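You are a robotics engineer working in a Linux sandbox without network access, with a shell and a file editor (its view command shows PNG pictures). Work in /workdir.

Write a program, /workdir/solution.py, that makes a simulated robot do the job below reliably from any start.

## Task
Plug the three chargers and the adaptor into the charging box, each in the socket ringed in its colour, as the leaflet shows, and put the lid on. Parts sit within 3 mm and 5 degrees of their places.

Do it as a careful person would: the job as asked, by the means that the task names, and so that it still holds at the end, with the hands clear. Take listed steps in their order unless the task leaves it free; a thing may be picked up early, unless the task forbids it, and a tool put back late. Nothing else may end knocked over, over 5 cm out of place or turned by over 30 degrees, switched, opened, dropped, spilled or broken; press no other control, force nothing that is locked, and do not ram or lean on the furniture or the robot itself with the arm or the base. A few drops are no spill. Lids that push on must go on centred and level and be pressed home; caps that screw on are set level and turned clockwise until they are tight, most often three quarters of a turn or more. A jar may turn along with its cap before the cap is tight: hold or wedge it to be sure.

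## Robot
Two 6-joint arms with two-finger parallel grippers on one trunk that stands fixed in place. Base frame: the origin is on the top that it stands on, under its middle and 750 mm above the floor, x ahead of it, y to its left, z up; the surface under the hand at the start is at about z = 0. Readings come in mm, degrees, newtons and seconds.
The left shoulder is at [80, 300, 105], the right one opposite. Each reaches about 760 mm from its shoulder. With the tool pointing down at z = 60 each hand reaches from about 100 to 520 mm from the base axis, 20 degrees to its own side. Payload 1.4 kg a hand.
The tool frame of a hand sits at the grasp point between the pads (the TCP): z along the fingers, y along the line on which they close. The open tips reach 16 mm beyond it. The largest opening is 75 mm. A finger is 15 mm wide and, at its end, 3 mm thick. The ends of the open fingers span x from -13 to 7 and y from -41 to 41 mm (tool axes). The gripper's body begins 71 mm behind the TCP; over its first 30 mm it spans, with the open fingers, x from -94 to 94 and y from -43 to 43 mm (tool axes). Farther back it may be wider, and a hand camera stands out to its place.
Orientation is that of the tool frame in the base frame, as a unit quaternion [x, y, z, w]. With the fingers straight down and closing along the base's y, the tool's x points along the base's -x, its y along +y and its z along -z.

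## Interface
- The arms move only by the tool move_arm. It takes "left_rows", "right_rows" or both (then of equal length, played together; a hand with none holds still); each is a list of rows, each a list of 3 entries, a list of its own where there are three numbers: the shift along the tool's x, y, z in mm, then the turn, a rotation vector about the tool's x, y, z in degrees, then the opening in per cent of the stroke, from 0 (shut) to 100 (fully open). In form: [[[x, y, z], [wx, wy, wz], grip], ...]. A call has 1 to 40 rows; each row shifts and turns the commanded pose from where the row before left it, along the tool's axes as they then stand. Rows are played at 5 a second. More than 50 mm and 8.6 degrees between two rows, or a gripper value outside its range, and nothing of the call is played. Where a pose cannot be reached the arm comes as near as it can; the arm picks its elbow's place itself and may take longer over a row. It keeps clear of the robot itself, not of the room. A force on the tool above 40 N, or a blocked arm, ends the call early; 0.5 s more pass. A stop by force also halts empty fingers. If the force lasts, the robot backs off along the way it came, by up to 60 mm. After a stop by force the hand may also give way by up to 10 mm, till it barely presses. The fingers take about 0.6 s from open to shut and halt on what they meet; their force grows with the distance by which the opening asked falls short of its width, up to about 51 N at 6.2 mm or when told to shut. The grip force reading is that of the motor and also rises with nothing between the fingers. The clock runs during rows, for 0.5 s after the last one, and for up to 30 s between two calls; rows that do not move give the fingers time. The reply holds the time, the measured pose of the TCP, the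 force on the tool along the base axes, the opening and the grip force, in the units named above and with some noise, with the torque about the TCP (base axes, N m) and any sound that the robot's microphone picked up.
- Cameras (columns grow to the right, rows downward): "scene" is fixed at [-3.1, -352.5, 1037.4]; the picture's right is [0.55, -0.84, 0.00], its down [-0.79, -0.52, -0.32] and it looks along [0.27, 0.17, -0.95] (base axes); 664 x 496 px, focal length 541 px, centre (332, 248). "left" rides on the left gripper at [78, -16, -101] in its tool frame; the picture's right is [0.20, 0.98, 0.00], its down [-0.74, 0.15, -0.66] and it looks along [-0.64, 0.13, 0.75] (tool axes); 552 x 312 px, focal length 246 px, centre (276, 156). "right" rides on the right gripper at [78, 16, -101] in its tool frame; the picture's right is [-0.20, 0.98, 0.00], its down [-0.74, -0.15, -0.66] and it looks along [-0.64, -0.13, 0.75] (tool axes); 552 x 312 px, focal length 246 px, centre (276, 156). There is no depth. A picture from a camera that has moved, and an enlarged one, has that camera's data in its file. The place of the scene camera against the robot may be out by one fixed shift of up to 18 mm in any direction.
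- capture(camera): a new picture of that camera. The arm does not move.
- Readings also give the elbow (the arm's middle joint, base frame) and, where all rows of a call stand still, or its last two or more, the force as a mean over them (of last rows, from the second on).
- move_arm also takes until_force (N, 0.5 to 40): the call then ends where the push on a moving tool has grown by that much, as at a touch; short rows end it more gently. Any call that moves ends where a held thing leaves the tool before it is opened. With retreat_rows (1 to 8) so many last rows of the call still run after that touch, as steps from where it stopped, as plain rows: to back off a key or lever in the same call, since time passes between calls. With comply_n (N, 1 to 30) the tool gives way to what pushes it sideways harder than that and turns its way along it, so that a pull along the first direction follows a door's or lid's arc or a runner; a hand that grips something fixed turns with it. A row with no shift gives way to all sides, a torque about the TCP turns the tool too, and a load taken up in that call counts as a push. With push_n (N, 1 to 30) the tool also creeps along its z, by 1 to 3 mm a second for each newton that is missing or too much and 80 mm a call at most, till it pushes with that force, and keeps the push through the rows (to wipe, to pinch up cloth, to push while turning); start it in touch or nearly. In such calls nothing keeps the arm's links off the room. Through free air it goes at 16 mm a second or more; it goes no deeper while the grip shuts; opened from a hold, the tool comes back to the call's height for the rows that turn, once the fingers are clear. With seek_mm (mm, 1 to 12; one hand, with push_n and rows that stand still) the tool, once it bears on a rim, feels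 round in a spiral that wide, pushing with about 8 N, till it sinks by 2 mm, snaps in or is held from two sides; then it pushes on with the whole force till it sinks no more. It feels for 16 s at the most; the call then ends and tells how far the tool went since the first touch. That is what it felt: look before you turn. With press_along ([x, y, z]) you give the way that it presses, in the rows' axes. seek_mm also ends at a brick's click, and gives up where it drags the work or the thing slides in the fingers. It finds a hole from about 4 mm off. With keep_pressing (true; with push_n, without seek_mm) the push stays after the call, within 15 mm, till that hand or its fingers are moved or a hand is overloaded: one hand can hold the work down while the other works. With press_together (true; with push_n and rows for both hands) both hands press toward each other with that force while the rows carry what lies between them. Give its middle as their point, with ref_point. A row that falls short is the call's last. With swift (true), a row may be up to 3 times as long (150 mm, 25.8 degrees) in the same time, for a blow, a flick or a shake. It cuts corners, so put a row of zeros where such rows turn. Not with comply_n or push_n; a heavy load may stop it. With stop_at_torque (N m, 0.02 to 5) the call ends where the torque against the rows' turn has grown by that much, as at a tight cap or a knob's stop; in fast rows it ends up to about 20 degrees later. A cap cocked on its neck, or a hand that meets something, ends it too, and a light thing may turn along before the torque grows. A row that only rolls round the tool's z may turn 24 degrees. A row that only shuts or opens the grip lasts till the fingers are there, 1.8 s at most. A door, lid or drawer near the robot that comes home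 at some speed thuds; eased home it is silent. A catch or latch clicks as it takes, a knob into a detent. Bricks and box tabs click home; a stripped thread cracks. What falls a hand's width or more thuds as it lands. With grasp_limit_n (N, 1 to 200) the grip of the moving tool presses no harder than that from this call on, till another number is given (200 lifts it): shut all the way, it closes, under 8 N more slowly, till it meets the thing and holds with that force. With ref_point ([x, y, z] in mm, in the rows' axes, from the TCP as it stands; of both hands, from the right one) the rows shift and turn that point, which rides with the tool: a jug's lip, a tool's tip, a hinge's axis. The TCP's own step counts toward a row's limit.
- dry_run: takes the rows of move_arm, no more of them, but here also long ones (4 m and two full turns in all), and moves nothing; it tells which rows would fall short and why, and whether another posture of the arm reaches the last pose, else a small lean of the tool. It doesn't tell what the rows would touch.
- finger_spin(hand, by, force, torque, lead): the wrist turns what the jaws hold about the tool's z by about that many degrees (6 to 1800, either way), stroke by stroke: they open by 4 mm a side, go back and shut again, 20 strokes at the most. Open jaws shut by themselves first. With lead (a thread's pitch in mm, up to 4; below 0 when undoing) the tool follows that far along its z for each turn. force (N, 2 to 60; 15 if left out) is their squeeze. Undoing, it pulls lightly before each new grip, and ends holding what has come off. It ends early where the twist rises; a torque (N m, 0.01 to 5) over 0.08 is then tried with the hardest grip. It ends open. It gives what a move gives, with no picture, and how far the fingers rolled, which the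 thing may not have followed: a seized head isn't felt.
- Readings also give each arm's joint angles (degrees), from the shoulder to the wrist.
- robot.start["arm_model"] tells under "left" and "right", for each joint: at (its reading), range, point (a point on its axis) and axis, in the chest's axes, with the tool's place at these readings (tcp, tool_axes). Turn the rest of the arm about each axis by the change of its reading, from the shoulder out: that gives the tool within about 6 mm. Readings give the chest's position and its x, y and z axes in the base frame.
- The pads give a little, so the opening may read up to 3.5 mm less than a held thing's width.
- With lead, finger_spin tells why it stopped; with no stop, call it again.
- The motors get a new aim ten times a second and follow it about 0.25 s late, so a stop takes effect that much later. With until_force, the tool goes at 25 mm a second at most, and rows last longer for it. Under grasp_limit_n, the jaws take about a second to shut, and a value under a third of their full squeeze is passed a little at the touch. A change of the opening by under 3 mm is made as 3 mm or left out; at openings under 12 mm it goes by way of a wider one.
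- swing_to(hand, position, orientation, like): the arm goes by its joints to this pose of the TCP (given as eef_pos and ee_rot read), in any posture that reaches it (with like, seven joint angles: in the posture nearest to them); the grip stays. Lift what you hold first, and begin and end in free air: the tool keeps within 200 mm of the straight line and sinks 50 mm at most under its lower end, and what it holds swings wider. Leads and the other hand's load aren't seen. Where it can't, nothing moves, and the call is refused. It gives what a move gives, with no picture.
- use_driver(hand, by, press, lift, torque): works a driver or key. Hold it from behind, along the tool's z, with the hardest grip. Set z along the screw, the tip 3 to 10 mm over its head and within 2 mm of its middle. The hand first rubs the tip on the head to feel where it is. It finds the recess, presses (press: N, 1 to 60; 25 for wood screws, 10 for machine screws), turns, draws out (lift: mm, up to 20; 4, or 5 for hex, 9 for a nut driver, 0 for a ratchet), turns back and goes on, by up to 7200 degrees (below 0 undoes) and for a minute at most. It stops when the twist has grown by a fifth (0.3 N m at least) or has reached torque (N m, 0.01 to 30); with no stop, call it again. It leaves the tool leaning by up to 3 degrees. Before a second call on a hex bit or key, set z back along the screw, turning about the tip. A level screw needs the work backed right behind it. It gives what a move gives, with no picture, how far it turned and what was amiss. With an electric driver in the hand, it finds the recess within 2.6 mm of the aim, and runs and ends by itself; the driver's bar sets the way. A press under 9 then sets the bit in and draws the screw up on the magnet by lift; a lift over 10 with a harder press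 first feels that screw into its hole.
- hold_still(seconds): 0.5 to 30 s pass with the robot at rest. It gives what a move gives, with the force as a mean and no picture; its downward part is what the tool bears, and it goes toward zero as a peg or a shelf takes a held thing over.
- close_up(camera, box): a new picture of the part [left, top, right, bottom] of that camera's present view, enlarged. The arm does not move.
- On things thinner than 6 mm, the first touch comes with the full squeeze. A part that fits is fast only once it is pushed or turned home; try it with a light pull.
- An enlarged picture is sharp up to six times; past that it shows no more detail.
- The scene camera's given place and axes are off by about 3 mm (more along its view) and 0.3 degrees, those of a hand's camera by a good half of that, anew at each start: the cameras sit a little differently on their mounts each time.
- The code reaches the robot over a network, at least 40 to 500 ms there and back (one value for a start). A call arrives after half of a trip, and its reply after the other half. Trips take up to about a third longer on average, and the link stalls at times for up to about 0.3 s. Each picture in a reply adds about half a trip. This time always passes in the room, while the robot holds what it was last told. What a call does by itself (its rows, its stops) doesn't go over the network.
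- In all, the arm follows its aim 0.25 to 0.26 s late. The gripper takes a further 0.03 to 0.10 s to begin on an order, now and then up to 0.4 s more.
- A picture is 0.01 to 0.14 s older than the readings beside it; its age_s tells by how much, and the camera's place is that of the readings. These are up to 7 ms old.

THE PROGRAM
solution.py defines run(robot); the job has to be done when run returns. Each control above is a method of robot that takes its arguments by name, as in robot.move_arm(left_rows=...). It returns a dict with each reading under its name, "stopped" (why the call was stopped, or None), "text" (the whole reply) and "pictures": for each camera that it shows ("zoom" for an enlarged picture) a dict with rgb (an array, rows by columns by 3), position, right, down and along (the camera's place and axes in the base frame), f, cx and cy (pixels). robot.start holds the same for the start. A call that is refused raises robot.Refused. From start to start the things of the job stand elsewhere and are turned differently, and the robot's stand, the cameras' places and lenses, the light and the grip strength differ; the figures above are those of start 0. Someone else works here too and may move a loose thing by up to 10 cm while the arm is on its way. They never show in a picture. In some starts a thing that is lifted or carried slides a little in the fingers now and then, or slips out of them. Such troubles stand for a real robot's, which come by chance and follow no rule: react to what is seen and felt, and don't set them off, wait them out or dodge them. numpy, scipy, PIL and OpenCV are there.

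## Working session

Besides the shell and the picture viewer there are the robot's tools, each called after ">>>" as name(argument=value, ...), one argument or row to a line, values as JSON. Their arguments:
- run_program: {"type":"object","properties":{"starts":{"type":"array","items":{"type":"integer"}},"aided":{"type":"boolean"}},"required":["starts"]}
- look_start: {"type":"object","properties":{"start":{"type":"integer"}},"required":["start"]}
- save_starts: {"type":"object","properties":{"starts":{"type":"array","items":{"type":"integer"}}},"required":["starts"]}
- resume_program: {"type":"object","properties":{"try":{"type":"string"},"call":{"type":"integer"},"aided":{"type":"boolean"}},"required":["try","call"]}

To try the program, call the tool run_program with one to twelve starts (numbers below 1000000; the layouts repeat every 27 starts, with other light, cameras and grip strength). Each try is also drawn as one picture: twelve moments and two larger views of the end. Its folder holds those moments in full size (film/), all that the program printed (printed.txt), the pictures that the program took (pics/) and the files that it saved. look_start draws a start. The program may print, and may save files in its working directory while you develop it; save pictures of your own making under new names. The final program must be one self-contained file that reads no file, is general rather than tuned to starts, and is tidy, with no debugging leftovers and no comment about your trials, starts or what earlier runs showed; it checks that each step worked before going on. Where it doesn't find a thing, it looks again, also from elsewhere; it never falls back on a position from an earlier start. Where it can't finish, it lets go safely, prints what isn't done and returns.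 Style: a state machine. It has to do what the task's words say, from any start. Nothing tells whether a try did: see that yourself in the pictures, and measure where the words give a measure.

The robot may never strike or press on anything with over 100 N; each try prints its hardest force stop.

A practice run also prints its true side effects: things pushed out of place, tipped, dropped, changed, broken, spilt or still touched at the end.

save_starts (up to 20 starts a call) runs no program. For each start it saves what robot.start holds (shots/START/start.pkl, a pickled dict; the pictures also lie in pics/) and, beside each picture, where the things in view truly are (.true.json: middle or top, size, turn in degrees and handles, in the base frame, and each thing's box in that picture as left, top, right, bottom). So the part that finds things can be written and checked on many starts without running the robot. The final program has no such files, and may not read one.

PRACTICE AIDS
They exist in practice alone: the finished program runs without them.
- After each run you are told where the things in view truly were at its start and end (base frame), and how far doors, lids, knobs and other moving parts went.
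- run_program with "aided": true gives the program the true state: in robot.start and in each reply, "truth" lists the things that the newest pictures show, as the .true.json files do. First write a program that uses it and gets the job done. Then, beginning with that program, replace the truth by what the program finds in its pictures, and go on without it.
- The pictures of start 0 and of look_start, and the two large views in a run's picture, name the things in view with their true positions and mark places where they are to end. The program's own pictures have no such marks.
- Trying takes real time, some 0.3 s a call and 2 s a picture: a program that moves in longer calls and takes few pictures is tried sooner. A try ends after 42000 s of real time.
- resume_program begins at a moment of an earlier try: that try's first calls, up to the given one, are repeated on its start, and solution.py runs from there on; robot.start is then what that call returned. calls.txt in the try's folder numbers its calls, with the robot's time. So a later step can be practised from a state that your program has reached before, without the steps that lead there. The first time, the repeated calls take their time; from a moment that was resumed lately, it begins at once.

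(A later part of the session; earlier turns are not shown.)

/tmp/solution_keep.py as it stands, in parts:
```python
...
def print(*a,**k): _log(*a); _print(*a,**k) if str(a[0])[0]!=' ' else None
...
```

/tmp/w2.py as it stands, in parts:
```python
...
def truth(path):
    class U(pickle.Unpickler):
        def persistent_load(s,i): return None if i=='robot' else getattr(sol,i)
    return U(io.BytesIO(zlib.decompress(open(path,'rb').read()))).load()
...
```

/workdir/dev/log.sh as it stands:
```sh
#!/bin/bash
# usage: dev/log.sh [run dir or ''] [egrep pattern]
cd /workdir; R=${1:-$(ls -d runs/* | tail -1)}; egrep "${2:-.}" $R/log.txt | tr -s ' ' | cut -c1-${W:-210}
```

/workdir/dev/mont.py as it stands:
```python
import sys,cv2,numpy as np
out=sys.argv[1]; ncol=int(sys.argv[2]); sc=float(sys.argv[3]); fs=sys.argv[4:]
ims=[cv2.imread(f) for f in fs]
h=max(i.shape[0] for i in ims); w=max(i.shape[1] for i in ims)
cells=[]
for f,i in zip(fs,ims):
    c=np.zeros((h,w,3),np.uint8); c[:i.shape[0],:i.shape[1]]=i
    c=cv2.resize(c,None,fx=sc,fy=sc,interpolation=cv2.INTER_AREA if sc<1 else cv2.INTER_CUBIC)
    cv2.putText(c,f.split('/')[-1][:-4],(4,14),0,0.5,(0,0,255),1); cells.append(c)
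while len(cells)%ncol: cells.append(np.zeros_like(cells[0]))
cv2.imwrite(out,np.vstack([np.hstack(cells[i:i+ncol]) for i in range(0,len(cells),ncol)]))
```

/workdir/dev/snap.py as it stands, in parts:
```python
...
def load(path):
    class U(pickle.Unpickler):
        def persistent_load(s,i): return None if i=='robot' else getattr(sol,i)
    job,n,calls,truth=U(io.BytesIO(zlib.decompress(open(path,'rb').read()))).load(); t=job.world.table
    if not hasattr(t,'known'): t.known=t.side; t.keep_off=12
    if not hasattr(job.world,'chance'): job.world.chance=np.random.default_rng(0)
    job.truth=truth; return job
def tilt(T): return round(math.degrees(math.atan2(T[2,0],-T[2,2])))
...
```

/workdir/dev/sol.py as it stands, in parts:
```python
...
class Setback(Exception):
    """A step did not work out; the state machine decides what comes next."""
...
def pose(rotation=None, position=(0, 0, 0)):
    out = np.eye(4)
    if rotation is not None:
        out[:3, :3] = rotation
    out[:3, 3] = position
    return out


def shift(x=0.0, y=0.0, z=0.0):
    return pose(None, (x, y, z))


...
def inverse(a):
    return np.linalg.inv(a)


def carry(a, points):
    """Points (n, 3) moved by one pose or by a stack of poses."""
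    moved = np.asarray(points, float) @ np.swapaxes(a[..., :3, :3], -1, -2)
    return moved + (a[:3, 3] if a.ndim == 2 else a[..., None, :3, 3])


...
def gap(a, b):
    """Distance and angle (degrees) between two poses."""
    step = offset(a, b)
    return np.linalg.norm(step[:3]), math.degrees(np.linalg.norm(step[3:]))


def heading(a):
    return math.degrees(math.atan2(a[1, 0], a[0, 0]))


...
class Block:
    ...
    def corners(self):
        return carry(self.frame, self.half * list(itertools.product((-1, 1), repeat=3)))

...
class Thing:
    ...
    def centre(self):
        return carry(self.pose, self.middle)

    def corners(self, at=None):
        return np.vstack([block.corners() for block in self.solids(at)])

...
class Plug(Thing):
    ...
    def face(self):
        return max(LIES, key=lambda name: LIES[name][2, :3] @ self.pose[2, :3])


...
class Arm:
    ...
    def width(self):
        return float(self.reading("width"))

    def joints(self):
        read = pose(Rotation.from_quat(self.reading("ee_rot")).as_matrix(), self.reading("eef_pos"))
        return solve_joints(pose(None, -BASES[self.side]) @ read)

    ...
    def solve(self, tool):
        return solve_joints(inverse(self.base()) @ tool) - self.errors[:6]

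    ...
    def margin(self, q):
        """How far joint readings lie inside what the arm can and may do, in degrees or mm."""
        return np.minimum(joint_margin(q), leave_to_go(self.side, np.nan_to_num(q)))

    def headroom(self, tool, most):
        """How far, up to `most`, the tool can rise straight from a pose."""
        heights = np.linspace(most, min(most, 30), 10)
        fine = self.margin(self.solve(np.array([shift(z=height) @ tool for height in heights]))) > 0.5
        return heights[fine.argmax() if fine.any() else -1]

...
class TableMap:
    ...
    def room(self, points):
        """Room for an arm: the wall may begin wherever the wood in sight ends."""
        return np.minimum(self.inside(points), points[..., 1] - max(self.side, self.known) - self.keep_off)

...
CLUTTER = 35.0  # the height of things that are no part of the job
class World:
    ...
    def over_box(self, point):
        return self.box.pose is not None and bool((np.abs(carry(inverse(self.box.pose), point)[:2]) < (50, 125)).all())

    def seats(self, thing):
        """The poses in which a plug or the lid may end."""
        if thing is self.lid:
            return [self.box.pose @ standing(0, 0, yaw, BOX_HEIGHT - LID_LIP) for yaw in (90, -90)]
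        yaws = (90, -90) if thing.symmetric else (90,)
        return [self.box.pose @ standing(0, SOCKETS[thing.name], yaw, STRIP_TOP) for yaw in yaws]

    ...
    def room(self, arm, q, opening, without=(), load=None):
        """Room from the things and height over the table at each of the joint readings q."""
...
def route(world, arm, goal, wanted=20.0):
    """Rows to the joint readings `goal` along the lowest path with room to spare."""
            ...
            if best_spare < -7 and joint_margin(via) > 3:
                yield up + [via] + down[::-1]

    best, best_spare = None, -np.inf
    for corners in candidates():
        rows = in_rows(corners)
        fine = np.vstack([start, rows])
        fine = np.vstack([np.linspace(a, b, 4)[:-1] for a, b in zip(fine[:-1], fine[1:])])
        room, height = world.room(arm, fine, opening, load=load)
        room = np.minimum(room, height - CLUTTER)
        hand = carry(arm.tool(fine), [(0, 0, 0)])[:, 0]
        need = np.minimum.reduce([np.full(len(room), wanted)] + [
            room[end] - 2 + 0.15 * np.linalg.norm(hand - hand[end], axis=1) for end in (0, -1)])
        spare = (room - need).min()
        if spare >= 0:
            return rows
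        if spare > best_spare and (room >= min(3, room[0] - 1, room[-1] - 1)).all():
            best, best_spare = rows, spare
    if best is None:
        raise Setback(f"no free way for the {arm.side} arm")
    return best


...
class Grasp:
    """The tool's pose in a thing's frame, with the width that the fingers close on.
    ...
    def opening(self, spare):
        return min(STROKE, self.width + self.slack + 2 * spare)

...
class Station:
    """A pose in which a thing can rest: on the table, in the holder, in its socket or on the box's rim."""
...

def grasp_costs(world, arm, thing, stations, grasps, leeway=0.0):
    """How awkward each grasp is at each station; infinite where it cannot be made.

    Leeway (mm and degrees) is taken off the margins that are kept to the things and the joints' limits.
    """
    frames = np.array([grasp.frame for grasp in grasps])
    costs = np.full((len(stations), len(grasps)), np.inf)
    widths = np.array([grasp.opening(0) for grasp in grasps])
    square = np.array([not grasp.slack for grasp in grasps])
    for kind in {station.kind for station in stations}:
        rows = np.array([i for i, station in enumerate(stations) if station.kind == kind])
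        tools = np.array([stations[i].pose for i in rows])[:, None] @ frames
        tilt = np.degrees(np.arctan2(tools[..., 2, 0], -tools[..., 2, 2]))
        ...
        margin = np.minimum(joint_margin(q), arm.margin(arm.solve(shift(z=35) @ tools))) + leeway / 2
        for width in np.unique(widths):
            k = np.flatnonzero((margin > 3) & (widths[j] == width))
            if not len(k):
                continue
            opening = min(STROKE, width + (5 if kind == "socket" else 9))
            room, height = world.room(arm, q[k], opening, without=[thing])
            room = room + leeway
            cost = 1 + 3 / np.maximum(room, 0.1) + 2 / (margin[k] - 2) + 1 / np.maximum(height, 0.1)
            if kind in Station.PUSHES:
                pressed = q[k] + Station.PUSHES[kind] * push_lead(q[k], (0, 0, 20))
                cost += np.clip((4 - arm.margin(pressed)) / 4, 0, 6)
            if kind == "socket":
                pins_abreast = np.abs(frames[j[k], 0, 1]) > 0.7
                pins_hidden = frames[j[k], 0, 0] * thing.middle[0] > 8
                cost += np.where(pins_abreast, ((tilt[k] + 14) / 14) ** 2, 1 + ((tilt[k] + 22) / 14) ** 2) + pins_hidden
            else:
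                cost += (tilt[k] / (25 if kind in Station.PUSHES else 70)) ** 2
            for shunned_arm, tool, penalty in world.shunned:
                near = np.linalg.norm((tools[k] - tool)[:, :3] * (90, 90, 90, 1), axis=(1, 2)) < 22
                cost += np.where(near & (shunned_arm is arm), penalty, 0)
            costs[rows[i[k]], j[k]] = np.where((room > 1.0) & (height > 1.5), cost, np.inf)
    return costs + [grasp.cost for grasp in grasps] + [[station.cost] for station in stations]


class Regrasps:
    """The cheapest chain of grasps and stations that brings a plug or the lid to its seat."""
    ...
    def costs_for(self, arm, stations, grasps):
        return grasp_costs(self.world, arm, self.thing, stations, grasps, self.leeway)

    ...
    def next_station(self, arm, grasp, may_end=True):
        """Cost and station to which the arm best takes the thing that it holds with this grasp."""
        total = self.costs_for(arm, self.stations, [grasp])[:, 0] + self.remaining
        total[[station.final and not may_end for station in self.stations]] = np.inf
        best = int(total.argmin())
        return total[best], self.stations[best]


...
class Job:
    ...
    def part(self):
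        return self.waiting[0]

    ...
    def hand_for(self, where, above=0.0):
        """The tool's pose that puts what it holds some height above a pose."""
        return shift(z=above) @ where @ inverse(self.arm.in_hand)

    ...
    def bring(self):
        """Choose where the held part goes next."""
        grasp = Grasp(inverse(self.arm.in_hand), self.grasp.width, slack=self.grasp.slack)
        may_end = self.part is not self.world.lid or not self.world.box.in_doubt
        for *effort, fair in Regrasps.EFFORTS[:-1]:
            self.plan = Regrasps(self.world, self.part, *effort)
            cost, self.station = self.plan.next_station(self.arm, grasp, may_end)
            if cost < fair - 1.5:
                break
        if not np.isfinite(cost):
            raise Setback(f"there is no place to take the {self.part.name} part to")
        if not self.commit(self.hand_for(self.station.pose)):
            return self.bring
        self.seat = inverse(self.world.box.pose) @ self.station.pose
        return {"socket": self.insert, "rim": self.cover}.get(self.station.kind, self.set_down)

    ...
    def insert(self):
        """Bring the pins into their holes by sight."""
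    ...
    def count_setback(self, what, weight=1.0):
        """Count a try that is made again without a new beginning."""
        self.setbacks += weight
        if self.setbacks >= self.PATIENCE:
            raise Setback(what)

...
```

```bash
cd /workdir && cat > /tmp/a.py <<'E'
import sys; sys.path.insert(0,'/workdir/dev')
from snap import *
for f in ['runs/039_start18/snap_224_bring.bin','runs/039_start24/snap_044_bring.bin']:
    job=load(f); w=job.world; p=job.part; arm=job.arm
    print(f,p.name,arm.side,p.pose[:3,3],p.face(),heading(p.pose),'box',w.box.pose[:3,3],'holder',w.holder.pose[:3,3],heading(w.holder.pose))
    g=job.grasp; g2=Grasp(inverse(arm.in_hand),g.width)
    print(' planned',g.frame[:3,3],tilt(p.pose@g.frame),' measured',g2.frame[:3,3],tilt(p.pose@g2.frame),gap(g.frame,g2.frame), 'closing',(p.pose@g2.frame)[:3,1], 'plan leeway',job.plan.leeway)
    print(' pose tilt',np.degrees(np.arccos(np.abs(p.pose[2,:3]).max())), p.pose[2,:3], job.truth.get({'pink':'pink charger','blue':'blue charger'}[p.name]))
    for eff in Regrasps.EFFORTS:
        r=Regrasps(w,p,*eff[:3])
        c1=r.costs_for(arm,r.stations,[g])[:,0]; c2=r.costs_for(arm,r.stations,[g2])[:,0]
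        print('  ',eff,len(r.stations),'feasible planned',np.isfinite(c1).sum(),np.isfinite(c1+r.remaining).sum(),'measured',np.isfinite(c2).sum(),np.isfinite(c2+r.remaining).sum())
        c,s=r.next_station(arm,g); 
        if np.isfinite(c):
            q=arm.solve(s.pose@g.frame); q2=arm.solve(s.pose@g2.frame)
            print('     ',c,s.kind,s.pose[:3,3],tilt(s.pose@g.frame),tilt(s.pose@g2.frame),w.room(arm,q,43,[p]),w.room(arm,q2,43,[p]))
E
python3 /tmp/a.py; dev/log.sh runs/039_start24 | head -5; sed -n 1,60p runs/039_start24/log.txt | cut -c1-220 | tail -32
```

```text
runs/039_start18/snap_224_bring.bin pink right [ 428.3 -405.4   16.2] back 73.10122867002792 box [ 272.3 -319.9   -0.1] holder [ 322.8 -556.3    3.4] -0.2744009489609105
 planned [ 0.   8.  17.8] -12  measured [ 0.9  4.7 16.4] -11 (np.float64(3.6738611710312505), 0.8732085823475269) closing [ 0.3  1.  -0. ] plan leeway 0.0
 pose tilt 0.29002084971949094 [-0.  1. -0.] {'name': 'pink charger', 'centre': [431.0, -409.0, 44.0], 'size': [36.0, 28.0, 57.0], 'yaw': 73.0, 'tilt': 90, 'foot_top_z': [29.0, 58.0]}
   (False, 0.0, False, 11) 32 feasible planned 0 0 measured 0 0
   (True, 0.0, False, 19) 224 feasible planned 61 61 measured 0 0
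      10.409104898656883 table [ 400. -379.   14.] -12 -12 (array([28.5]), array([4.9])) (array([25.3]), array([1.3]))
   (True, 3.0, False, 30) 224 feasible planned 63 63 measured 0 0
      9.818477971300243 table [ 400. -379.   14.] -12 -12 (array([28.5]), array([4.9])) (array([25.3]), array([1.3]))
   (True, 1.5, True, inf) 224 feasible planned 62 62 measured 0 0
      10.140939114901279 table [ 400. -379.   14.] -12 -12 (array([28.5]), array([4.9])) (array([25.3]), array([1.3]))
runs/039_start24/snap_044_bring.bin blue right [396.2  -3.6  12.9] back 80.33119566812738 box [269.8  79.4   0. ] holder [ 319.8 -155.9    0. ] 0.16905496465356765
 planned [ 0.   8.7 16.2] -7  measured [-0.   3.7 15. ] -7 (np.float64(5.16196279826176), 0.37532320991417956) closing [ 0.2  1.  -0. ] plan leeway 0.0
 pose tilt 1.2486147287328901 [-0.  1. -0.] {'name': 'blue charger', 'centre': [403.0, -6.0, 46.0], 'size': [34.0, 26.0, 53.0], 'yaw': 81.0, 'tilt': 90, 'foot_top_z': [33.0, 59.0]}
   (False, 0.0, False, 11) 32 feasible planned 0 0 measured 0 0
   (True, 0.0, False, 19) 224 feasible planned 73 73 measured 0 0
      10.707707091992116 table [ 380. -243.   13.] -8 -8 (array([30.1]), array([4.8])) (array([28.6]), array([-0.3]))
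   (True, 3.0, False, 30) 224 feasible planned 76 76 measured 0 0
      10.217850189596112 table [ 380. -243.   13.] -8 -8 (array([30.1]), array([4.8])) (array([28.6]), array([-0.3]))
   (True, 1.5, True, inf) 224 feasible planned 75 75 measured 0 0
      10.455832291906175 table [ 380. -243.   13.] -8 -8 (array([30.1]), array([4.8])) (array([28.6]), array([-0.3]))
[0] == begin t=0 real=0
[1] fit feet m0.52 sh0.86 st0.86 li0.00 moved [-14.5 5.6 1.1] [-0.2 0. 0. ] err 
[1] == survey t=0 real=1
[5] fit box m-0.32 sh0.94 st0.09 li0.27 moved [ 0. -2.8 3.8] [-0. 0. 0.3] err [-250. -206.8 3.8]
[6] fit box m-0.14 sh0.94 st0.22 li0.41 moved [20.9 -1.4 1.2] [ 0.2 -0.2 -2.6] err [ 66.9 -77.4 1.2]
[28]    errors [-0.9 -0.1  0.2  2.8  2.3 -2. ] [10.1 -2.1 -1.2] [-0.5  0.1 -0. ] [-0.3 -0.4  0.4] res  [1.5 0.3]
[31]   identify blue m0.81 sh1.00 st0.95 li0.86 ha0.06 pin48/0.88 moved [-0.  -0.2 -1.1] [-0.5  0.2 -2.1] err [ 0.1 -2.8 -0.8]
[31] == choose  t=67 real=104
[32] == take blue right w34 tilt -8 q[ 40.  46. -29.  65.  -9.  50.] t=67 real=118
[35]   fit blue m0.76 sh0.99 st0.89 li0.87 ha0.04 pin48/0.80 moved [-0.1  1.8 -0.1] [0.3 0.1 0.1] err [-0.  -1.  -0.9]
[37]    settle 2 [ 0.3 -0.1  2.1] [ 0.4 -0.1 -0.3]
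[38]    move {'until_force': 14} [0.8 0.1 0.3] [-0.1 -0.5  0.2] []
[39]   fit blue m0.76 sh0.97 st0.89 li0.88 ha0.05 pin48/0.75 moved [-0.4  0.2  0.7] [ 0.1  0.  -0.6] err [-0.4 -0.9 -0.2]
[41]    settle 2 [0.3 0.4 4.3] [ 0.2 -0.4  0. ]
[44]   held blue m0.75 sh0.97 st0.87 li0.88 ha0.00 pin48/0.71 moved [ 1.  -0.1  0.8] [0.3 0.1 0. ] err [-1.4 -0.1 -0.1] true [403.0, -6.0, 46.0] 90
[44] == bring  t=85 real=135
[44] !! SETBACK there is no place to take the blue part to
[44] == withdraw  t=85 real=155
[49]   held blue m0.72 sh0.85 st0.88 li0.86 ha0.00 pin48/0.77 moved [ 0.7  0.4 -0.2] [-0.  -0.1 -0.2] err [-0.5  0.8  1.5] true [404.0, -5.0, 124.0] 83
[49] == choose  t=100 real=173
[49] == bring  t=100 real=173
[49] !! SETBACK there is no place to take the blue part to
[49] == withdraw  t=100 real=186
[54]   held blue m0.69 sh0.85 st0.86 li0.85 ha0.00 pin48/0.70 moved [ 0.8  0.4 -0.3] [-0.1 -0.1 -0.3] err [-0.2  0.8  1.4] true [404.0, -5.0, 124.0] 83
[54] == choose  t=114 real=201
[54] == bring  t=114 real=201
[54] !! SETBACK there is no place to take the blue part to
[54] == withdraw  t=114 real=215
[59]   held blue m0.71 sh0.86 st0.85 li0.88 ha0.00 pin48/0.70 moved [ 0.8  0.4 -0.3] [-0.1 -0.1 -0.3] err [-0.4  0.7  1.8] true [408.0, -2.0, 124.0] 82
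[59] == choose  t=128 real=230
[59] == bring  t=128 real=230
[59] !! SETBACK there is no place to take the blue part to
[59] == withdraw  t=128 real=241
[64]   held blue m0.72 sh0.87 st0.86 li0.89 ha0.00 pin48/0.71 moved [ 0.7  0.4 -0.2] [-0.1 -0.  -0.3] err [0.1 0.8 2.4] true [407.0, -2.0, 123.0] 82
[64] == choose  t=143 real=256
[64] == bring  t=143 real=256
[64] !! SETBACK there is no place to take the blue part to
```

```bash
cd /workdir && cat > /tmp/b.py <<'E'
import sys,glob; sys.path.insert(0,'/workdir/dev')
from snap import *
last=None
for f in sorted(glob.glob('runs/'+sys.argv[1]+'/snap_*.bin'),key=lambda f:int(f.split('snap_')[1].split('_')[0])):
    job=load(f); t=job.truth
    s=[(n.split()[-1][:4] if n.startswith('charg') else n.split()[0],t[n]['centre'],t[n].get('yaw')) for n in t if n in('charging box','charger holder','charging box lid')]
    if s!=last: print(f.split('/')[-1],s)
    last=s
E
python3 /tmp/b.py 039_start25; grep -n "^\[.*\] \(==\|!!\)" runs/039_start25/log.txt | cut -c1-150 | sed -n 25,90p
```

```text
snap_000_begin.bin [('lid', [255.0, 279.0, 18.0], -1.0), ('hold', [261.0, -197.0, 14.0], -87.0), ('box', [220.0, 30.0, 41.0], -90.0)]
snap_158_inspect.bin [('lid', [255.0, 279.0, 18.0], -1.0), ('hold', [261.0, -196.0, 14.0], -87.0), ('box', [220.0, 30.0, 41.0], -90.0)]
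snap_242_inspect.bin [('lid', [255.0, 279.0, 18.0], -1.0), ('hold', [261.0, -197.0, 14.0], -87.0), ('box', [220.0, 30.0, 41.0], -90.0)]
snap_307_choose.bin [('lid', [255.0, 279.0, 18.0], -1.0), ('hold', [258.0, -208.0, 14.0], -91.0), ('box', [230.0, -22.0, 41.0], -105.0)]
snap_369_bring.bin [('lid', [255.0, 279.0, 18.0], -1.0), ('hold', [258.0, -209.0, 14.0], -91.0), ('box', [230.0, -22.0, 41.0], -105.0)]
snap_508_withdraw.bin [('lid', [255.0, 279.0, 18.0], -1.0), ('hold', [259.0, -209.0, 14.0], -91.0), ('box', [230.0, -22.0, 41.0], -105.0)]
snap_629_inspect.bin [('lid', [255.0, 279.0, 18.0], -1.0), ('hold', [259.0, -213.0, 14.0], -93.0), ('box', [230.0, -22.0, 41.0], -105.0)]
snap_645_withdraw.bin [('lid', [255.0, 279.0, 18.0], -1.0), ('hold', [259.0, -214.0, 14.0], -93.0), ('box', [230.0, -22.0, 41.0], -105.0)]
snap_725_bring.bin [('lid', [253.0, 280.0, 47.0], -1.0), ('hold', [259.0, -214.0, 14.0], -93.0), ('box', [230.0, -22.0, 41.0], -105.0)]
snap_747_check_lid.bin [('lid', [230.0, -22.0, 94.0], -105.0), ('hold', [259.0, -214.0, 14.0], -93.0), ('box', [230.0, -22.0, 41.0], -105.0)]
100:[129] == choose  t=246 real=324
101:[130] == take blue right w34 tilt 36 q[-29.  16.  40.  67.  17.  27.] t=246 real=326
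108:[139] == bring  t=258 real=336
109:[140] == set_down holder [ 259. -198.   26.] tilt -53 q[  -3.   -4.   45.   59.   52. -100.] t=258 real=340
113:[144] == bring  t=271 real=354
114:[145] == set_down holder [ 259. -199.   26.] tilt -47 q[  0.  -8.  45.  58.  47. -94.] t=271 real=356
122:[158] == choose  t=293 real=380
123:[158] == inspect  t=293 real=382
126:[162] == choose  t=301 real=389
127:[163] == take blue right w34 tilt -14 q[ 27.  -9.  37.  56.  12. -64.] t=301 real=391
135:[175] == bring  t=316 real=405
136:[176] == insert socket [220. 117.  34.] tilt -13 q[ 69.  39. -28.  73. -13.  69.] t=316 real=408
153:[195] == push_home  t=339 real=435
157:[203] == check_plug  t=351 real=449
159:[204] == next_part  t=351 real=451
160:[204] == choose  t=351 real=451
161:[204] == inspect  t=351 real=453
163:[208] == choose  t=360 real=464
164:[209] == take black right w40 tilt 28 q[-15.  32.  11.  75.  10.  22.] t=360 real=466
171:[218] == bring  t=372 real=476
172:[219] == set_down holder [ 303. -196.   27.] tilt -62 q[  -5.    9.   35.   63.   60. -108.] t=372 real=478
183:[242] == choose  t=409 real=518
184:[242] == inspect  t=409 real=519
187:[246] == choose  t=418 real=528
188:[247] == take black right w40 tilt -15 q[ 23.   3.  27.  58.  15. -71.] t=418 real=531
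196:[258] == bring  t=433 real=543
197:[259] == insert socket [220.  66.  35.] tilt -14 q[ 66.  26.  -6.  62. -13.  67.] t=433 real=545
214:[274] == push_home  t=452 real=574
217:[282] == check_plug  t=464 real=591
219:[283] == next_part  t=464 real=591
220:[283] == choose  t=464 real=591
221:[283] == inspect  t=464 real=593
223:[287] == choose  t=477 real=603
224:[288] == take pink left w36 tilt 29 q[-44.  37.   0.  76.  14.  35.] t=477 real=606
231:[299] == bring  t=492 real=617
232:[300] == set_down table [360.  81.  14.] tilt 28 q[ -15.   14.   33.   34.  -29. -106.] t=492 real=622
236:[307] == choose  t=511 real=644
237:[307] == inspect  t=511 real=647
239:[310] == choose  t=515 real=653
240:[311] == take pink left w36 tilt 33 q[ -13.   16.   34.   30.  -34. -103.] t=515 real=658
247:[324] == bring  t=531 real=668
248:[325] == set_down holder [ 333. -195.   27.] tilt -59 q[-54.  33.   7.  -5. -28.  20.] t=531 real=672
252:[329] == bring  t=543 real=684
253:[330] == set_down holder [ 317. -211.   30.] tilt -57 q[-55.  32.   6.  -1. -31.  23.] t=543 real=687
264:[353] == choose  t=584 real=724
265:[353] == inspect  t=584 real=726
268:[358] == choose  t=600 real=737
269:[359] == take pink right w36 tilt -13 q[ 19.   0.  28.  57.  13. -69.] t=600 real=739
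277:[369] == bring  t=613 real=748
278:[370] == insert socket [220.  14.  35.] tilt -15 q[ 64.  16.   6.  60. -14.  64.] t=613 real=750
282:[372] !! SETBACK the box part is not where it was
283:[372] == withdraw  t=620 real=756
285:[377] == choose  t=625 real=761
286:[377] == survey  t=625 real=761
288:[381] == choose  t=631 real=771
289:[381] == bring  t=631 real=771
290:[382] == insert socket [225. -38.  34.] tilt -15 q[ 59.   7.  16.  61. -15.  75.] t=631 real=773
316:[409] == push_home  t=662 real=809
319:[417] == check_plug  t=675 real=822
321:[418] == next_part  t=675 real=822
322:[418] == choose  t=675 real=822
323:[418] == inspect  t=675 real=826
325:[421] == choose  t=682 real=831
326:[422] == take grey right w66 tilt -8 q[ 42.  37. -13.  64.  -8.  77.] t=682 real=835
333:[436] == bring  t=701 real=848
334:[437] == set_down table [ 317. -128.   20.] tilt -8 q[ 35.  19.  15.  49.   3. -25.] t=701 real=854
```

```bash
cd /workdir && sed -n 219,240p runs/039_start25/log.txt | cut -c1-260; sed -n 283,310p runs/039_start25/calls.txt | cut -c1-200; ls runs/039_start25/pics | tail -n +60 | head -5; ls runs/039_start25/f30*
```

```text
[283] == next_part  t=464 real=591
[283] == choose  t=464 real=591
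[283] == inspect  t=464 real=593
[287]   identify pink m0.80 sh0.98 st0.91 li0.98 ha0.18 pin48/0.89 moved [-0.2  0.4  1.1] [ 0.1  0.2 -0. ] err [-1.3 -0.3  0.6]
[287] == choose  t=477 real=603
[288] == take pink left w36 tilt 29 q[-44.  37.   0.  76.  14.  35.] t=477 real=606
[291]   fit pink m0.76 sh1.00 st0.87 li0.98 ha0.17 pin48/0.79 moved [0.6 0.7 1.9] [0.2 0.2 0.4] err [-0.6  0.4  2.5]
[292]    settle 1 [-0.4  0.6 -0.2] [-0.3  0.4  0.4]
[293]    move {'until_force': 14} [-1.8  1.9  0.7] [ 0.2  0.4 -0.4] []
[294]   fit pink m0.75 sh0.90 st0.88 li0.98 ha0.18 pin48/0.77 moved [ 0.1 -0.4 -0.5] [-0.   0.2  0.1] err [-0.5 -0.   1.9]
[296]    settle 2 [ 0.7 -0.4  0.7] [-0.3 -0.3  0. ]
[299]   held pink m0.77 sh0.83 st0.88 li0.98 ha0.00 pin48/0.80 moved [-0.3 -0.7  0.4] [ 0.2  0.2 -0.3] err [-0.6 -0.1  2.3] true [314.0, 162.0, 39.0] 91
[299] == bring  t=492 real=617
[300] == set_down table [360.  81.  14.] tilt 28 q[ -15.   14.   33.   34.  -29. -106.] t=492 real=622
[302]   held pink m0.81 sh0.83 st0.93 li0.98 ha0.00 pin48/0.91 moved [0.4 0.8 0.2] [-0.2 -0.1 -0. ] err [ 1.1 -0.4  0.5] true [360.0, 92.0, 54.0] 89
[303]    settle 1 [-0.4 -0.1 -0.3] [-0.4  0.1  0.1]
[304]    move {'until_force': 8} [0.5 0.5 2.9] [ 0.9 -0.2  0.2] []
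[307] == choose  t=511 real=644
[307] == inspect  t=511 real=647
[310]   identify pink m0.81 sh1.00 st0.93 li0.98 ha0.22 pin48/0.85 moved [-0.5 -0.3  0.6] [-0.1 -0.4 -2.2] err [ 2.  -0.3  0.2]
[310] == choose  t=515 real=653
[311] == take pink left w36 tilt 33 q[ -13.   16.   34.   30.  -34. -103.] t=515 real=658
283 464.3 s close_up
284 466.7 s move_arm
285 471.8 s move_arm
286 477.4 s move_arm
287 477.5 s close_up
288 479.0 s dry_run
289 480.4 s move_arm
290 483.0 s move_arm
291 483.1 s close_up
292 484.5 s move_arm
293 486.5 s move_arm
294 486.6 s close_up
295 487.7 s move_arm
296 488.7 s move_arm
297 490.1 s move_arm
298 491.8 s move_arm
299 491.9 s close_up
300 494.4 s dry_run
301 502.2 s move_arm
302 502.4 s close_up
303 503.7 s move_arm
304 506.7 s move_arm
305 508.1 s move_arm
306 509.3 s move_arm
307 510.9 s move_arm
308 513.3 s move_arm
309 515.2 s move_arm
310 515.3 s close_up
065_zoom.png
077_zoom.json
077_zoom.png
082_zoom.json
082_zoom.png
runs/039_start25/f302_held_pink.jpg
```

```bash
cd /workdir && cat src/30_kinematics.py && cat > /tmp/c.py <<'E'
import sys; sys.path.insert(0,'/workdir/dev')
from snap import *
job=load('runs/039_start25/snap_300_set_down.bin'); w=job.world; arm=job.arm
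print('box',w.box.pose[:3,3],heading(w.box.pose),'q',np.degrees(arm.joints()))
tool=job.hand_for(job.station.pose); h=arm.headroom(tool,33); goal=arm.solve(shift(z=h)@tool)
rows=route(w,arm,goal)
room,height=w.room(arm,rows,arm.width(),load=arm.load())
for q,r,hh in zip(rows,room,height): print(np.degrees(q).round(),arm.tool(q)[:3,3].round(),round(r,1),round(hh,1))
print(w.room(arm,arm.solve(tool),45,[job.part]))
E
python3 /tmp/c.py; python3 dev/mont.py view/m.png 3 0.9 runs/039_start25/pics/287_zoom.png runs/039_start25/pics/291_zoom.png runs/039_start25/pics/294_zoom.png runs/039_start25/pics/299_zoom.png runs/039_start25/pics/302_zoom.png runs/039_start25/pics/310_zoom.png; ls runs/039_start25/film
```

```text
# ---------------------------------------------------------------- an arm's shape

BASES = {"left": np.array([60.0, 300.0, 0.0]), "right": np.array([60.0, -300.0, 0.0])}
SHOULDER, UPPER_ARM, FOREARM, WRIST = (20.0, 105.0), 264.0, (245.0, 60.0), 74.0
FLANGE = turn("y", 90) @ shift(44.0, 0, 166.3)
JOINT_LIMITS = np.radians([[-140, 140], [-80, 110], [-66, 85], [-88, 88], [-72, 72], [-118, 118]])
STIFFNESS = np.array([80, 80, 80, 10, 10, 10]) * 1e3  # of the joints, N mm a radian
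STROKE = 75.0
FINGER_BACK = ([-75, -56, -50, -32, 16], [-96, -96, -75, -48, -6])  # tool z, x of the slanted edge
FINGER_THICKNESS = ([-75, -52, -12, 16], [21, 21, 7, 3])
FINGER_FRONT, FINGER_TIP = 7.0, 16.0


def camera_mount(side):
    s = 1 if side == "right" else -1
    axes = [[-0.203 * s, 0.9792, 0], [-0.7385, -0.153 * s, -0.6567], [-0.643, -0.1333 * s, 0.7542]]
    return pose(Rotation.from_matrix(np.array(axes).T).as_matrix(), (77.8, 16.05 * s, -101.35))


def link_frames(q):
    """Frames of upper arm, forearm, wrist and tool over the arm's base, for joints (..., 6)."""
    q = np.moveaxis(np.asarray(q, float), -1, 0)
    upper = spin(2, q[0]) @ shift(SHOULDER[0], 0, SHOULDER[1]) @ spin(1, q[1])
    fore = upper @ shift(z=UPPER_ARM) @ spin(1, q[2])
    wrist = fore @ shift(FOREARM[0], 0, FOREARM[1]) @ spin(1, q[3])
    return upper, fore, wrist, wrist @ shift(WRIST) @ spin(2, q[4]) @ spin(0, q[5]) @ FLANGE


def solve_joints(tool):
    """Joints for tool poses (..., 4, 4) over the arm's base; NaN beyond its length."""
    hub = tool @ inverse(FLANGE)
    yaw = np.arctan2(hub[..., 1, 3], hub[..., 0, 3])
    hub = spin(2, -yaw) @ hub
    pitch = np.arctan2(-hub[..., 2, 0], hub[..., 0, 0])
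    out = hub[..., 0, 3] - SHOULDER[0] - WRIST * np.cos(pitch)
    up = hub[..., 2, 3] - SHOULDER[1] + WRIST * np.sin(pitch)
    span = np.hypot(out, up)
    cosine = (UPPER_ARM ** 2 + span ** 2 - math.hypot(*FOREARM) ** 2) / (2 * UPPER_ARM * span)
    lean = np.arctan2(out, up) - np.arccos(np.where(np.abs(cosine) <= 1, cosine, np.nan))
    slope = np.arctan2(UPPER_ARM * np.cos(lean) - up, out - UPPER_ARM * np.sin(lean))
    slope = slope + math.atan2(FOREARM[1], FOREARM[0])
    return np.stack([yaw, lean, slope - lean, pitch - slope,
                     np.arcsin(np.clip(hub[..., 1, 0], -1, 1)),
                     np.arctan2(-hub[..., 1, 2], hub[..., 1, 1])], -1)


def joint_margin(q):
    """Degrees to the nearest joint limit; negative where the joints cannot be had."""
    margin = np.minimum(q - JOINT_LIMITS[:, 0], JOINT_LIMITS[:, 1] - q).min(-1)
    return np.degrees(np.nan_to_num(margin, nan=-1.0))


def push_lead(q, point):
    """How far joints (..., 6) must be led for each newton that a point of the tool bears straight down.

    The joints are springs of unlike stiffness: a command that merely lies deeper would tip the tool.
    """
    nearby = np.asarray(q)[..., None, :] + 1e-4 * np.vstack([np.zeros(6), np.eye(6)])
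    heights = link_frames(nearby)[3][..., 2, :] @ np.r_[point, 1]
    return (heights[..., :1] - heights[..., 1:]) / 1e-4 / STIFFNESS


def in_rows(corners):
    """A path of joint readings cut into rows, with a short rest at each corner."""
    rows = []
    for a, b in zip(corners[:-1], corners[1:]):
        tools = link_frames(np.linspace(a, b, 9))[3]
        distance, angle = np.max([gap(s, t) for s, t in zip(tools[:-1], tools[1:])], 0) * 8
        count = math.ceil(max(distance / 35, angle / 7.5, 1e-6))
        rows += list(np.linspace(a, b, count + 1)[1:]) + [b] * (count > 1)
    return np.array(rows + [corners[-1]])


def hand_balls(side, opening):
    """Balls (x, y, z, radius) that fill the hand, swollen by the doubt about its turn."""
    balls = []
    for z in (14, 9, 3, -4, -12, -21, -31, -42, -54, -64):
        radius = np.interp(z, *FINGER_THICKNESS) / 2
        low, high = np.interp(z, *FINGER_BACK) + radius, FINGER_FRONT - radius
        for x in np.linspace(low, high, int((high - low) / (3 + radius)) + 2):
            balls += [(x, s * (opening / 2 + radius), z, radius) for s in (-1, 1)]
    balls += [(x, y, -80, 17) for x in np.linspace(-82, -7, 4) for y in (-30, -10, 10, 30)]
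    balls += [(-44, 0, -110, 31), (-44, 0, -140, 31), (-44, 0, -170, 36), (-86, 0, -104, 16)]
    lens = np.array([88, 18 if side == "right" else -18, -112])
    balls += [(*((1 - t) * np.array([-15, 0, -126]) + t * lens), 7) for t in np.linspace(0.15, 0.8, 6)]
    balls = np.array(balls + [(*lens, 17)], float)
    balls[:, 3] += 0.025 * np.linalg.norm(balls[:, :3], axis=1)
    return balls


LINK_BALLS = (np.array([(0, 0, z, 42) for z in np.linspace(40, UPPER_ARM, 6)]),
              np.array([(x, 0, FOREARM[1], 38) for x in np.linspace(45, FOREARM[0], 6)]),
              np.array([(40, 0, 20, 42), (68, 0, 44, 44)]))


def leave_to_go(side, q):
    """By how many mm the robot, which keeps a hand off its own body, allows joint readings (..., 6)."""
    balls = [(x, s * y, z, radius) for s in (-1, 1)
             for x, y, z, radius in ((-8, 34, -19, 47), (-4, 51, -64, 43), (-55, 29, -63, 64))]
    balls = np.array(balls + [(83, 18 if side == "right" else -18, -118, 44)], float)
    upper, _, _, tool = link_frames(q)
    centres = carry(tool, balls[:, :3]) + BASES[side]
    body = [Block(base - (11, 79, 100), base + (11, 79, 54)) for base in BASES.values()] + [Post(np.eye(4), 10, 900)]
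    distances = [block.distance(centres) for block in body]
    distances.append(Post(np.eye(4), 18.5, UPPER_ARM).distance(carry(inverse(upper) @ tool, balls[:, :3])))
    return (np.min(distances, 0) - balls[:, 3]).min(-1)


def finger_outlines(opening, margin=1.5):
    """Corner points of convex pieces that cover the fingers and the palm in a picture."""
    pieces = []
    for s in (-1, 1):
        for levels in ((FINGER_TIP + margin, -12), (-12, -32, -52, -75)):
            pieces.append(np.array([
                (x, s * (opening / 2 + y), z) for z in levels
                for x in (FINGER_FRONT + margin, np.interp(z, *FINGER_BACK) - margin)
                for y in (-margin, np.interp(z, *FINGER_THICKNESS) + margin)]))
    return pieces + [Block((-96, -60, -75), (FINGER_FRONT, 60, -62)).corners()]


box [219.8  30.4   0.2] -0.233075609282322 q [-43.7  36.4  -4.2  82.3  14.1  34.2]
[-44.  35.  -6.  85.  14.  34.] [316. 151.  63.] 13.3 40.9
[-44.  32.  -6.  85.  14.  34.] [316. 151.  78.] 16.4 56.6
[-44.  29.  -6.  85.  14.  34.] [316. 151.  93.] 17.6 70.2
[-44.  24.  -4.  84.  14.  34.] [316. 151. 108.] 21.8 83.2
[-42.  24.  -3.  83.  12.  28.] [311. 152. 104.] 15.6 78.5
[-41.  23.  -2.  82.  11.  23.] [307. 151. 101.] 8.7 74.1
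[-40.  22.  -1.  81.   9.  17.] [303. 151.  98.] 3.9 70.2
[-39.  21.  -0.  79.   7.  11.] [299. 149.  95.] 0.3 66.6
[-38.  21.   1.  78.   5.   5.] [296. 147.  92.] -0.5 63.6
[-36.  20.   2.  77.   3.  -1.] [294. 144.  89.] -1.4 61.0
[-35.  19.   3.  76.   2.  -7.] [292. 140.  87.] -1.3 59.0
[-34.  18.   4.  75.  -0. -12.] [291. 136.  86.] -1.3 57.6
[-33.  18.   5.  73.  -2. -18.] [291. 132.  85.] -1.1 56.7
[-31.  17.   6.  72.  -4. -24.] [291. 128.  84.] -1.2 56.4
[-30.  16.   7.  71.  -6. -30.] [292. 123.  84.] -1.3 56.3
[-29.  15.   8.  70.  -8. -36.] [294. 119.  84.] -1.3 56.2
[-28.  15.   9.  68.  -9. -41.] [297. 115.  85.] -1.4 56.7
[-27.  14.  10.  67. -11. -47.] [301. 111.  86.] -1.3 57.7
[-25.  13.  11.  66. -13. -53.] [305. 107.  88.] 0.5 59.3
[-24.  12.  12.  65. -15. -59.] [309. 104.  90.] -1.0 61.4
[-23.  12.  13.  64. -17. -65.] [314. 102.  92.] 5.9 64.1
[-22.  11.  14.  62. -18. -71.] [320. 100.  94.] 13.7 67.2
[-21.  10.  15.  61. -20. -76.] [326.  98.  97.] 22.3 70.7
[-19.   9.  16.  60. -22. -82.] [333.  97. 100.] 32.3 74.6
[-18.   9.  17.  59. -24. -88.] [339.  97. 104.] 40.0 78.9
[-17.   8.  18.  58. -26. -94.] [346.  98. 107.] 40.0 83.4
[ -16.    7.   19.   56.  -27. -100.] [353. 100. 111.] 40.0 88.1
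[ -14.    6.   20.   55.  -29. -105.] [360. 102. 114.] 40.0 93.0
[ -14.    6.   20.   55.  -29. -105.] [360. 102. 114.] 40.0 93.0
[ -15.    7.   22.   52.  -29. -105.] [360. 102.  99.] 40.0 78.0
[ -15.    8.   25.   48.  -29. -105.] [360. 102.  84.] 40.0 63.0
[ -15.    9.   27.   45.  -29. -106.] [360. 102.  69.] 39.9 48.0
[ -15.   11.   29.   41.  -29. -106.] [360. 102.  54.] 34.2 33.0
[ -15.   11.   29.   41.  -29. -106.] [360. 102.  54.] 34.2 33.0
(array([18.3]), array([3.6]))
00_0s.png
01_25s.png
02_75s.png
03_119s.png
04_182s.png
05_293s.png
06_407s.png
07_631s.png
08_701s.png
09_820s.png
10_1007s.png
11_1140s.png[ WARN:0@0.007] global loadsave.cpp:275 findDecoder imread_('runs/039_start25/pics/287_zoom.png'): can't open/read file: check file path/integrity
[ WARN:0@0.013] global loadsave.cpp:275 findDecoder imread_('runs/039_start25/pics/294_zoom.png'): can't open/read file: check file path/integrity
[ WARN:0@0.013] global loadsave.cpp:275 findDecoder imread_('runs/039_start25/pics/299_zoom.png'): can't open/read file: check file path/integrity
[ WARN:0@0.013] global loadsave.cpp:275 findDecoder imread_('runs/039_start25/pics/302_zoom.png'): can't open/read file: check file path/integrity
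[ WARN:0@0.013] global loadsave.cpp:275 findDecoder imread_('runs/039_start25/pics/310_zoom.png'): can't open/read file: check file path/integrity
Traceback (most recent call last):
  File "/workdir/dev/mont.py", line 4, in <module>
    h=max(i.shape[0] for i in ims); w=max(i.shape[1] for i in ims)
  File "/workdir/dev/mont.py", line 4, in <genexpr>
    h=max(i.shape[0] for i in ims); w=max(i.shape[1] for i in ims)
          ^^^^^^^
AttributeError: 'NoneType' object has no attribute 'shape'
```

```bash
cd /workdir && cat dev/ed.py
python3 - <<'E'
import sys; sys.path.insert(0,'/workdir/dev')
from ed import *
p='/workdir/src/60_planning.py'
s=open(p).read()
a=s.index("        room, height = world.room(arm, fine, opening, load=load)\n        room = np.minimum(room, height - CLUTTER)")
b=s.index("            best, best_spare = rows, spare")
s=s[:a]+'''        room = np.array(world.room(arm, fine, opening, load=load)) - [[0], [CLUTTER]]
        hand = carry(arm.tool(fine), [(0, 0, 0), (-96, 0, -75), (88, 0, -112)])[..., :2]
        near_ends = np.minimum(*[room[:, [end]] - 1.5 + 0.15 * np.linalg.norm(hand - hand[end], axis=-1).max(1)
                                 for end in (0, -1)])
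        spare = (room - np.minimum(near_ends, wanted)).min()
        if spare >= 0:
            return rows
        if spare > best_spare and (room >= np.minimum(near_ends, 3)).all():
'''+s[b:]
s=s.replace('''def grasp_costs(world, arm, thing, stations, grasps, leeway=0.0):
    """How awkward each grasp is at each station; infinite where it cannot be made.

    Leeway (mm and degrees) is taken off the margins that are kept to the things and the joints' limits.
    """''','''def grasp_costs(world, arm, thing, stations, grasps, leeway=0.0, lowest=1.5):
    """How awkward each grasp is at each station; infinite where it cannot be made.

    Leeway (mm and degrees) is taken off the margins that are kept to the things and the joints' limits.
    The hand stays higher than `lowest` over the table.
    """''')
s=s.replace("cost = 1 + 3 / np.maximum(room, 0.1) + 2 / (margin[k] - 2) + 1 / np.maximum(height, 0.1)","cost = 1 + 3 / np.maximum(room, 0.1) + 2 / (margin[k] - 2) + 1 / np.maximum(height + 1.5 - lowest, 0.1)")
s=s.replace("(room > 1.0) & (height > 1.5), cost","(room > 1.0) & (height > lowest), cost")
s=s.replace("        total = self.costs_for(arm, self.stations, [grasp])[:, 0] + self.remaining","        total = grasp_costs(self.world, arm, self.thing, self.stations, [grasp], self.leeway, -6.0)[:, 0] + self.remaining")
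open(p,'w').write(s)
p='/workdir/src/70_job.py'
s=open(p).read()
s=s.replace('''            raise Setback(f"there is no place to take the {self.part.name} part to")
''','''            self.count_setback(f"there is no place to take the {self.part.name} part to")
            self.station = Station("holder" if self.world.in_holder(self.part) else "table", self.part.pose)
''')
open(p,'w').write(s)
p='/workdir/src/60_planning.py'
s=open(p).read()
s=s.replace('''    def seats(self, thing):''','''    def in_holder(self, thing):
        return isinstance(thing, Plug) and thing.face() == "bottom" and not self.over_box(thing.centre())

    def seats(self, thing):''')
open(p,'w').write(s)
E
cp dev/sol.py dev/sol_old.py; ./build.sh dev/tail.py; python3 /tmp/c.py | cut -c1-80 | awk 'NR%3==1'; python3 /tmp/a.py | grep -v "^      "
cat > dev/routetest.py <<'E'
import sys,glob,time; sys.path.insert(0,'/workdir/dev')
from snap import *
import sol_old
bad=0;n=0
for f in sorted(sum([glob.glob(f'runs/{r}*/snap_*_{s}.bin') for r in sys.argv[1:] for s in('take','set_down','insert','cover')],[])):
    job=load(f); w=job.world; arm=job.arm; st=f.split('_',3)[3][:-4]
    if st=='take':
        tool=job.part.pose@job.grasp.frame; h=max(25,job.part.corners()[:,2].max()-carry(tool,(0,0,16))[2]+14)
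        job.link.readings[arm.side+'_width']=job.grasp.opening(7)
    else: tool=job.hand_for(job.station.pose); h={'set_down':33,'insert':74,'cover':45}[st]
    goal=arm.solve(shift(z=arm.headroom(tool,h))@tool); out=[]
    for fn in (sol_old.route,route):
        t=time.time()
        try: rows=fn(w,arm,goal); r=w.room(arm,rows,arm.width(),load=arm.load())[0]; out.append((len(rows),round(r.min(),1),round(r[0],1),round(r[-1],1),round(time.time()-t,1)))
        except Exception as e: out.append(None)
    n+=1
    if None in out or out[1][4]>5 or any(o[1]<min(o[2],o[3],6)-1.5 for o in out): print(f[5:],*out,flush=True)
print(n)
E
timeout 560 python3 dev/routetest.py 039 | sed 's/np.float64//g'
```

```text
def sub(path,a,b,n=1):
    path='/workdir/src/'+path if '/' not in path else path
    s=open(path).read(); assert s.count(a)>=1,(path,a); open(path,'w').write(s.replace(a,b,n))
def between(path,a,b,new):
    path='/workdir/src/'+path if '/' not in path else path
    s=open(path).read(); i=s.index(a); j=s.index(b,i+1); open(path,'w').write(s[:i]+new+s[j:])
box [219.8  30.4   0.2] -0.233075609282322 q [-43.7  36.4  -4.2  82.3  14.1  34.
[-44.  29.  -6.  85.  14.  34.] [316. 151.  93.] 17.6 70.2
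[-44.  19.  -6.  85.  14.  34.] [316. 151. 138.] 37.2 110.8
[-43.  11.  -8.  85.  14.  34.] [316. 151. 183.] 40.0 152.3
[-40.  10.  -6.  83.   9.  17.] [304. 149. 172.] 40.0 140.3
[-36.   9.  -5.  82.   3.  -1.] [296. 142. 164.] 40.0 133.3
[-33.   9.  -4.  80.  -2. -18.] [293. 131. 160.] 40.0 131.0
[-29.   8.  -2.  79.  -7. -36.] [296. 118. 161.] 40.0 130.4
[-25.   7.  -1.  77. -13. -53.] [305. 107. 165.] 40.0 134.9
[-22.   7.   1.  75. -18. -70.] [320. 100. 172.] 40.0 143.6
[-18.   6.   2.  74. -24. -88.] [338.  98. 181.] 40.0 155.2
[ -14.    6.    3.   72.  -29. -105.] [360. 102. 189.] 40.0 168.0
[ -14.    5.   11.   65.  -29. -105.] [360. 102. 159.] 40.0 138.0
[ -14.    6.   20.   55.  -29. -105.] [360. 102. 114.] 40.0 93.0
[ -15.    9.   27.   45.  -29. -106.] [360. 102.  69.] 39.9 48.0
(array([18.3]), array([3.6]))
runs/039_start18/snap_224_bring.bin pink right [ 428.3 -405.4   16.2] back 73.10122867002792 box [ 272.3 -319.9   -0.1] holder [ 322.8 -556.3    3.4] -0.2744009489609105
 planned [ 0.   8.  17.8] -12  measured [ 0.9  4.7 16.4] -11 (np.float64(3.6738611710312505), 0.8732085823475269) closing [ 0.3  1.  -0. ] plan leeway 0.0
 pose tilt 0.29002084971949094 [-0.  1. -0.] {'name': 'pink charger', 'centre': [431.0, -409.0, 44.0], 'size': [36.0, 28.0, 57.0], 'yaw': 73.0, 'tilt': 90, 'foot_top_z': [29.0, 58.0]}
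   (False, 0.0, False, 11) 32 feasible planned 0 0 measured 0 0
   (True, 0.0, False, 19) 224 feasible planned 61 61 measured 0 0
   (True, 3.0, False, 30) 224 feasible planned 63 63 measured 0 0
   (True, 1.5, True, inf) 224 feasible planned 62 62 measured 0 0
runs/039_start24/snap_044_bring.bin blue right [396.2  -3.6  12.9] back 80.33119566812738 box [269.8  79.4   0. ] holder [ 319.8 -155.9    0. ] 0.16905496465356765
 planned [ 0.   8.7 16.2] -7  measured [-0.   3.7 15. ] -7 (np.float64(5.16196279826176), 0.37532320991417956) closing [ 0.2  1.  -0. ] plan leeway 0.0
 pose tilt 1.2486147287328901 [-0.  1. -0.] {'name': 'blue charger', 'centre': [403.0, -6.0, 46.0], 'size': [34.0, 26.0, 53.0], 'yaw': 81.0, 'tilt': 90, 'foot_top_z': [33.0, 59.0]}
   (False, 0.0, False, 11) 32 feasible planned 0 0 measured 0 0
   (True, 0.0, False, 19) 224 feasible planned 73 73 measured 0 0
   (True, 3.0, False, 30) 224 feasible planned 76 76 measured 0 0
   (True, 1.5, True, inf) 224 feasible planned 75 75 measured 0 0
039_start19/snap_450_cover.bin (16, (2.0), (40.0), (40.0), 0.2) (18, (24.1), (40.0), (40.0), 0.2)
039_start20/snap_740_set_down.bin (26, (3.4), (39.0), (14.2), 0.2) (29, (14.2), (39.0), (14.2), 0.2)
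039_start21/snap_101_set_down.bin (27, (1.7), (22.1), (14.3), 0.1) (31, (14.3), (22.1), (14.3), 0.2)
039_start25/snap_300_set_down.bin (34, (-1.4), (13.3), (34.2), 0.3) (44, (13.3), (13.3), (34.2), 0.3)
253
```

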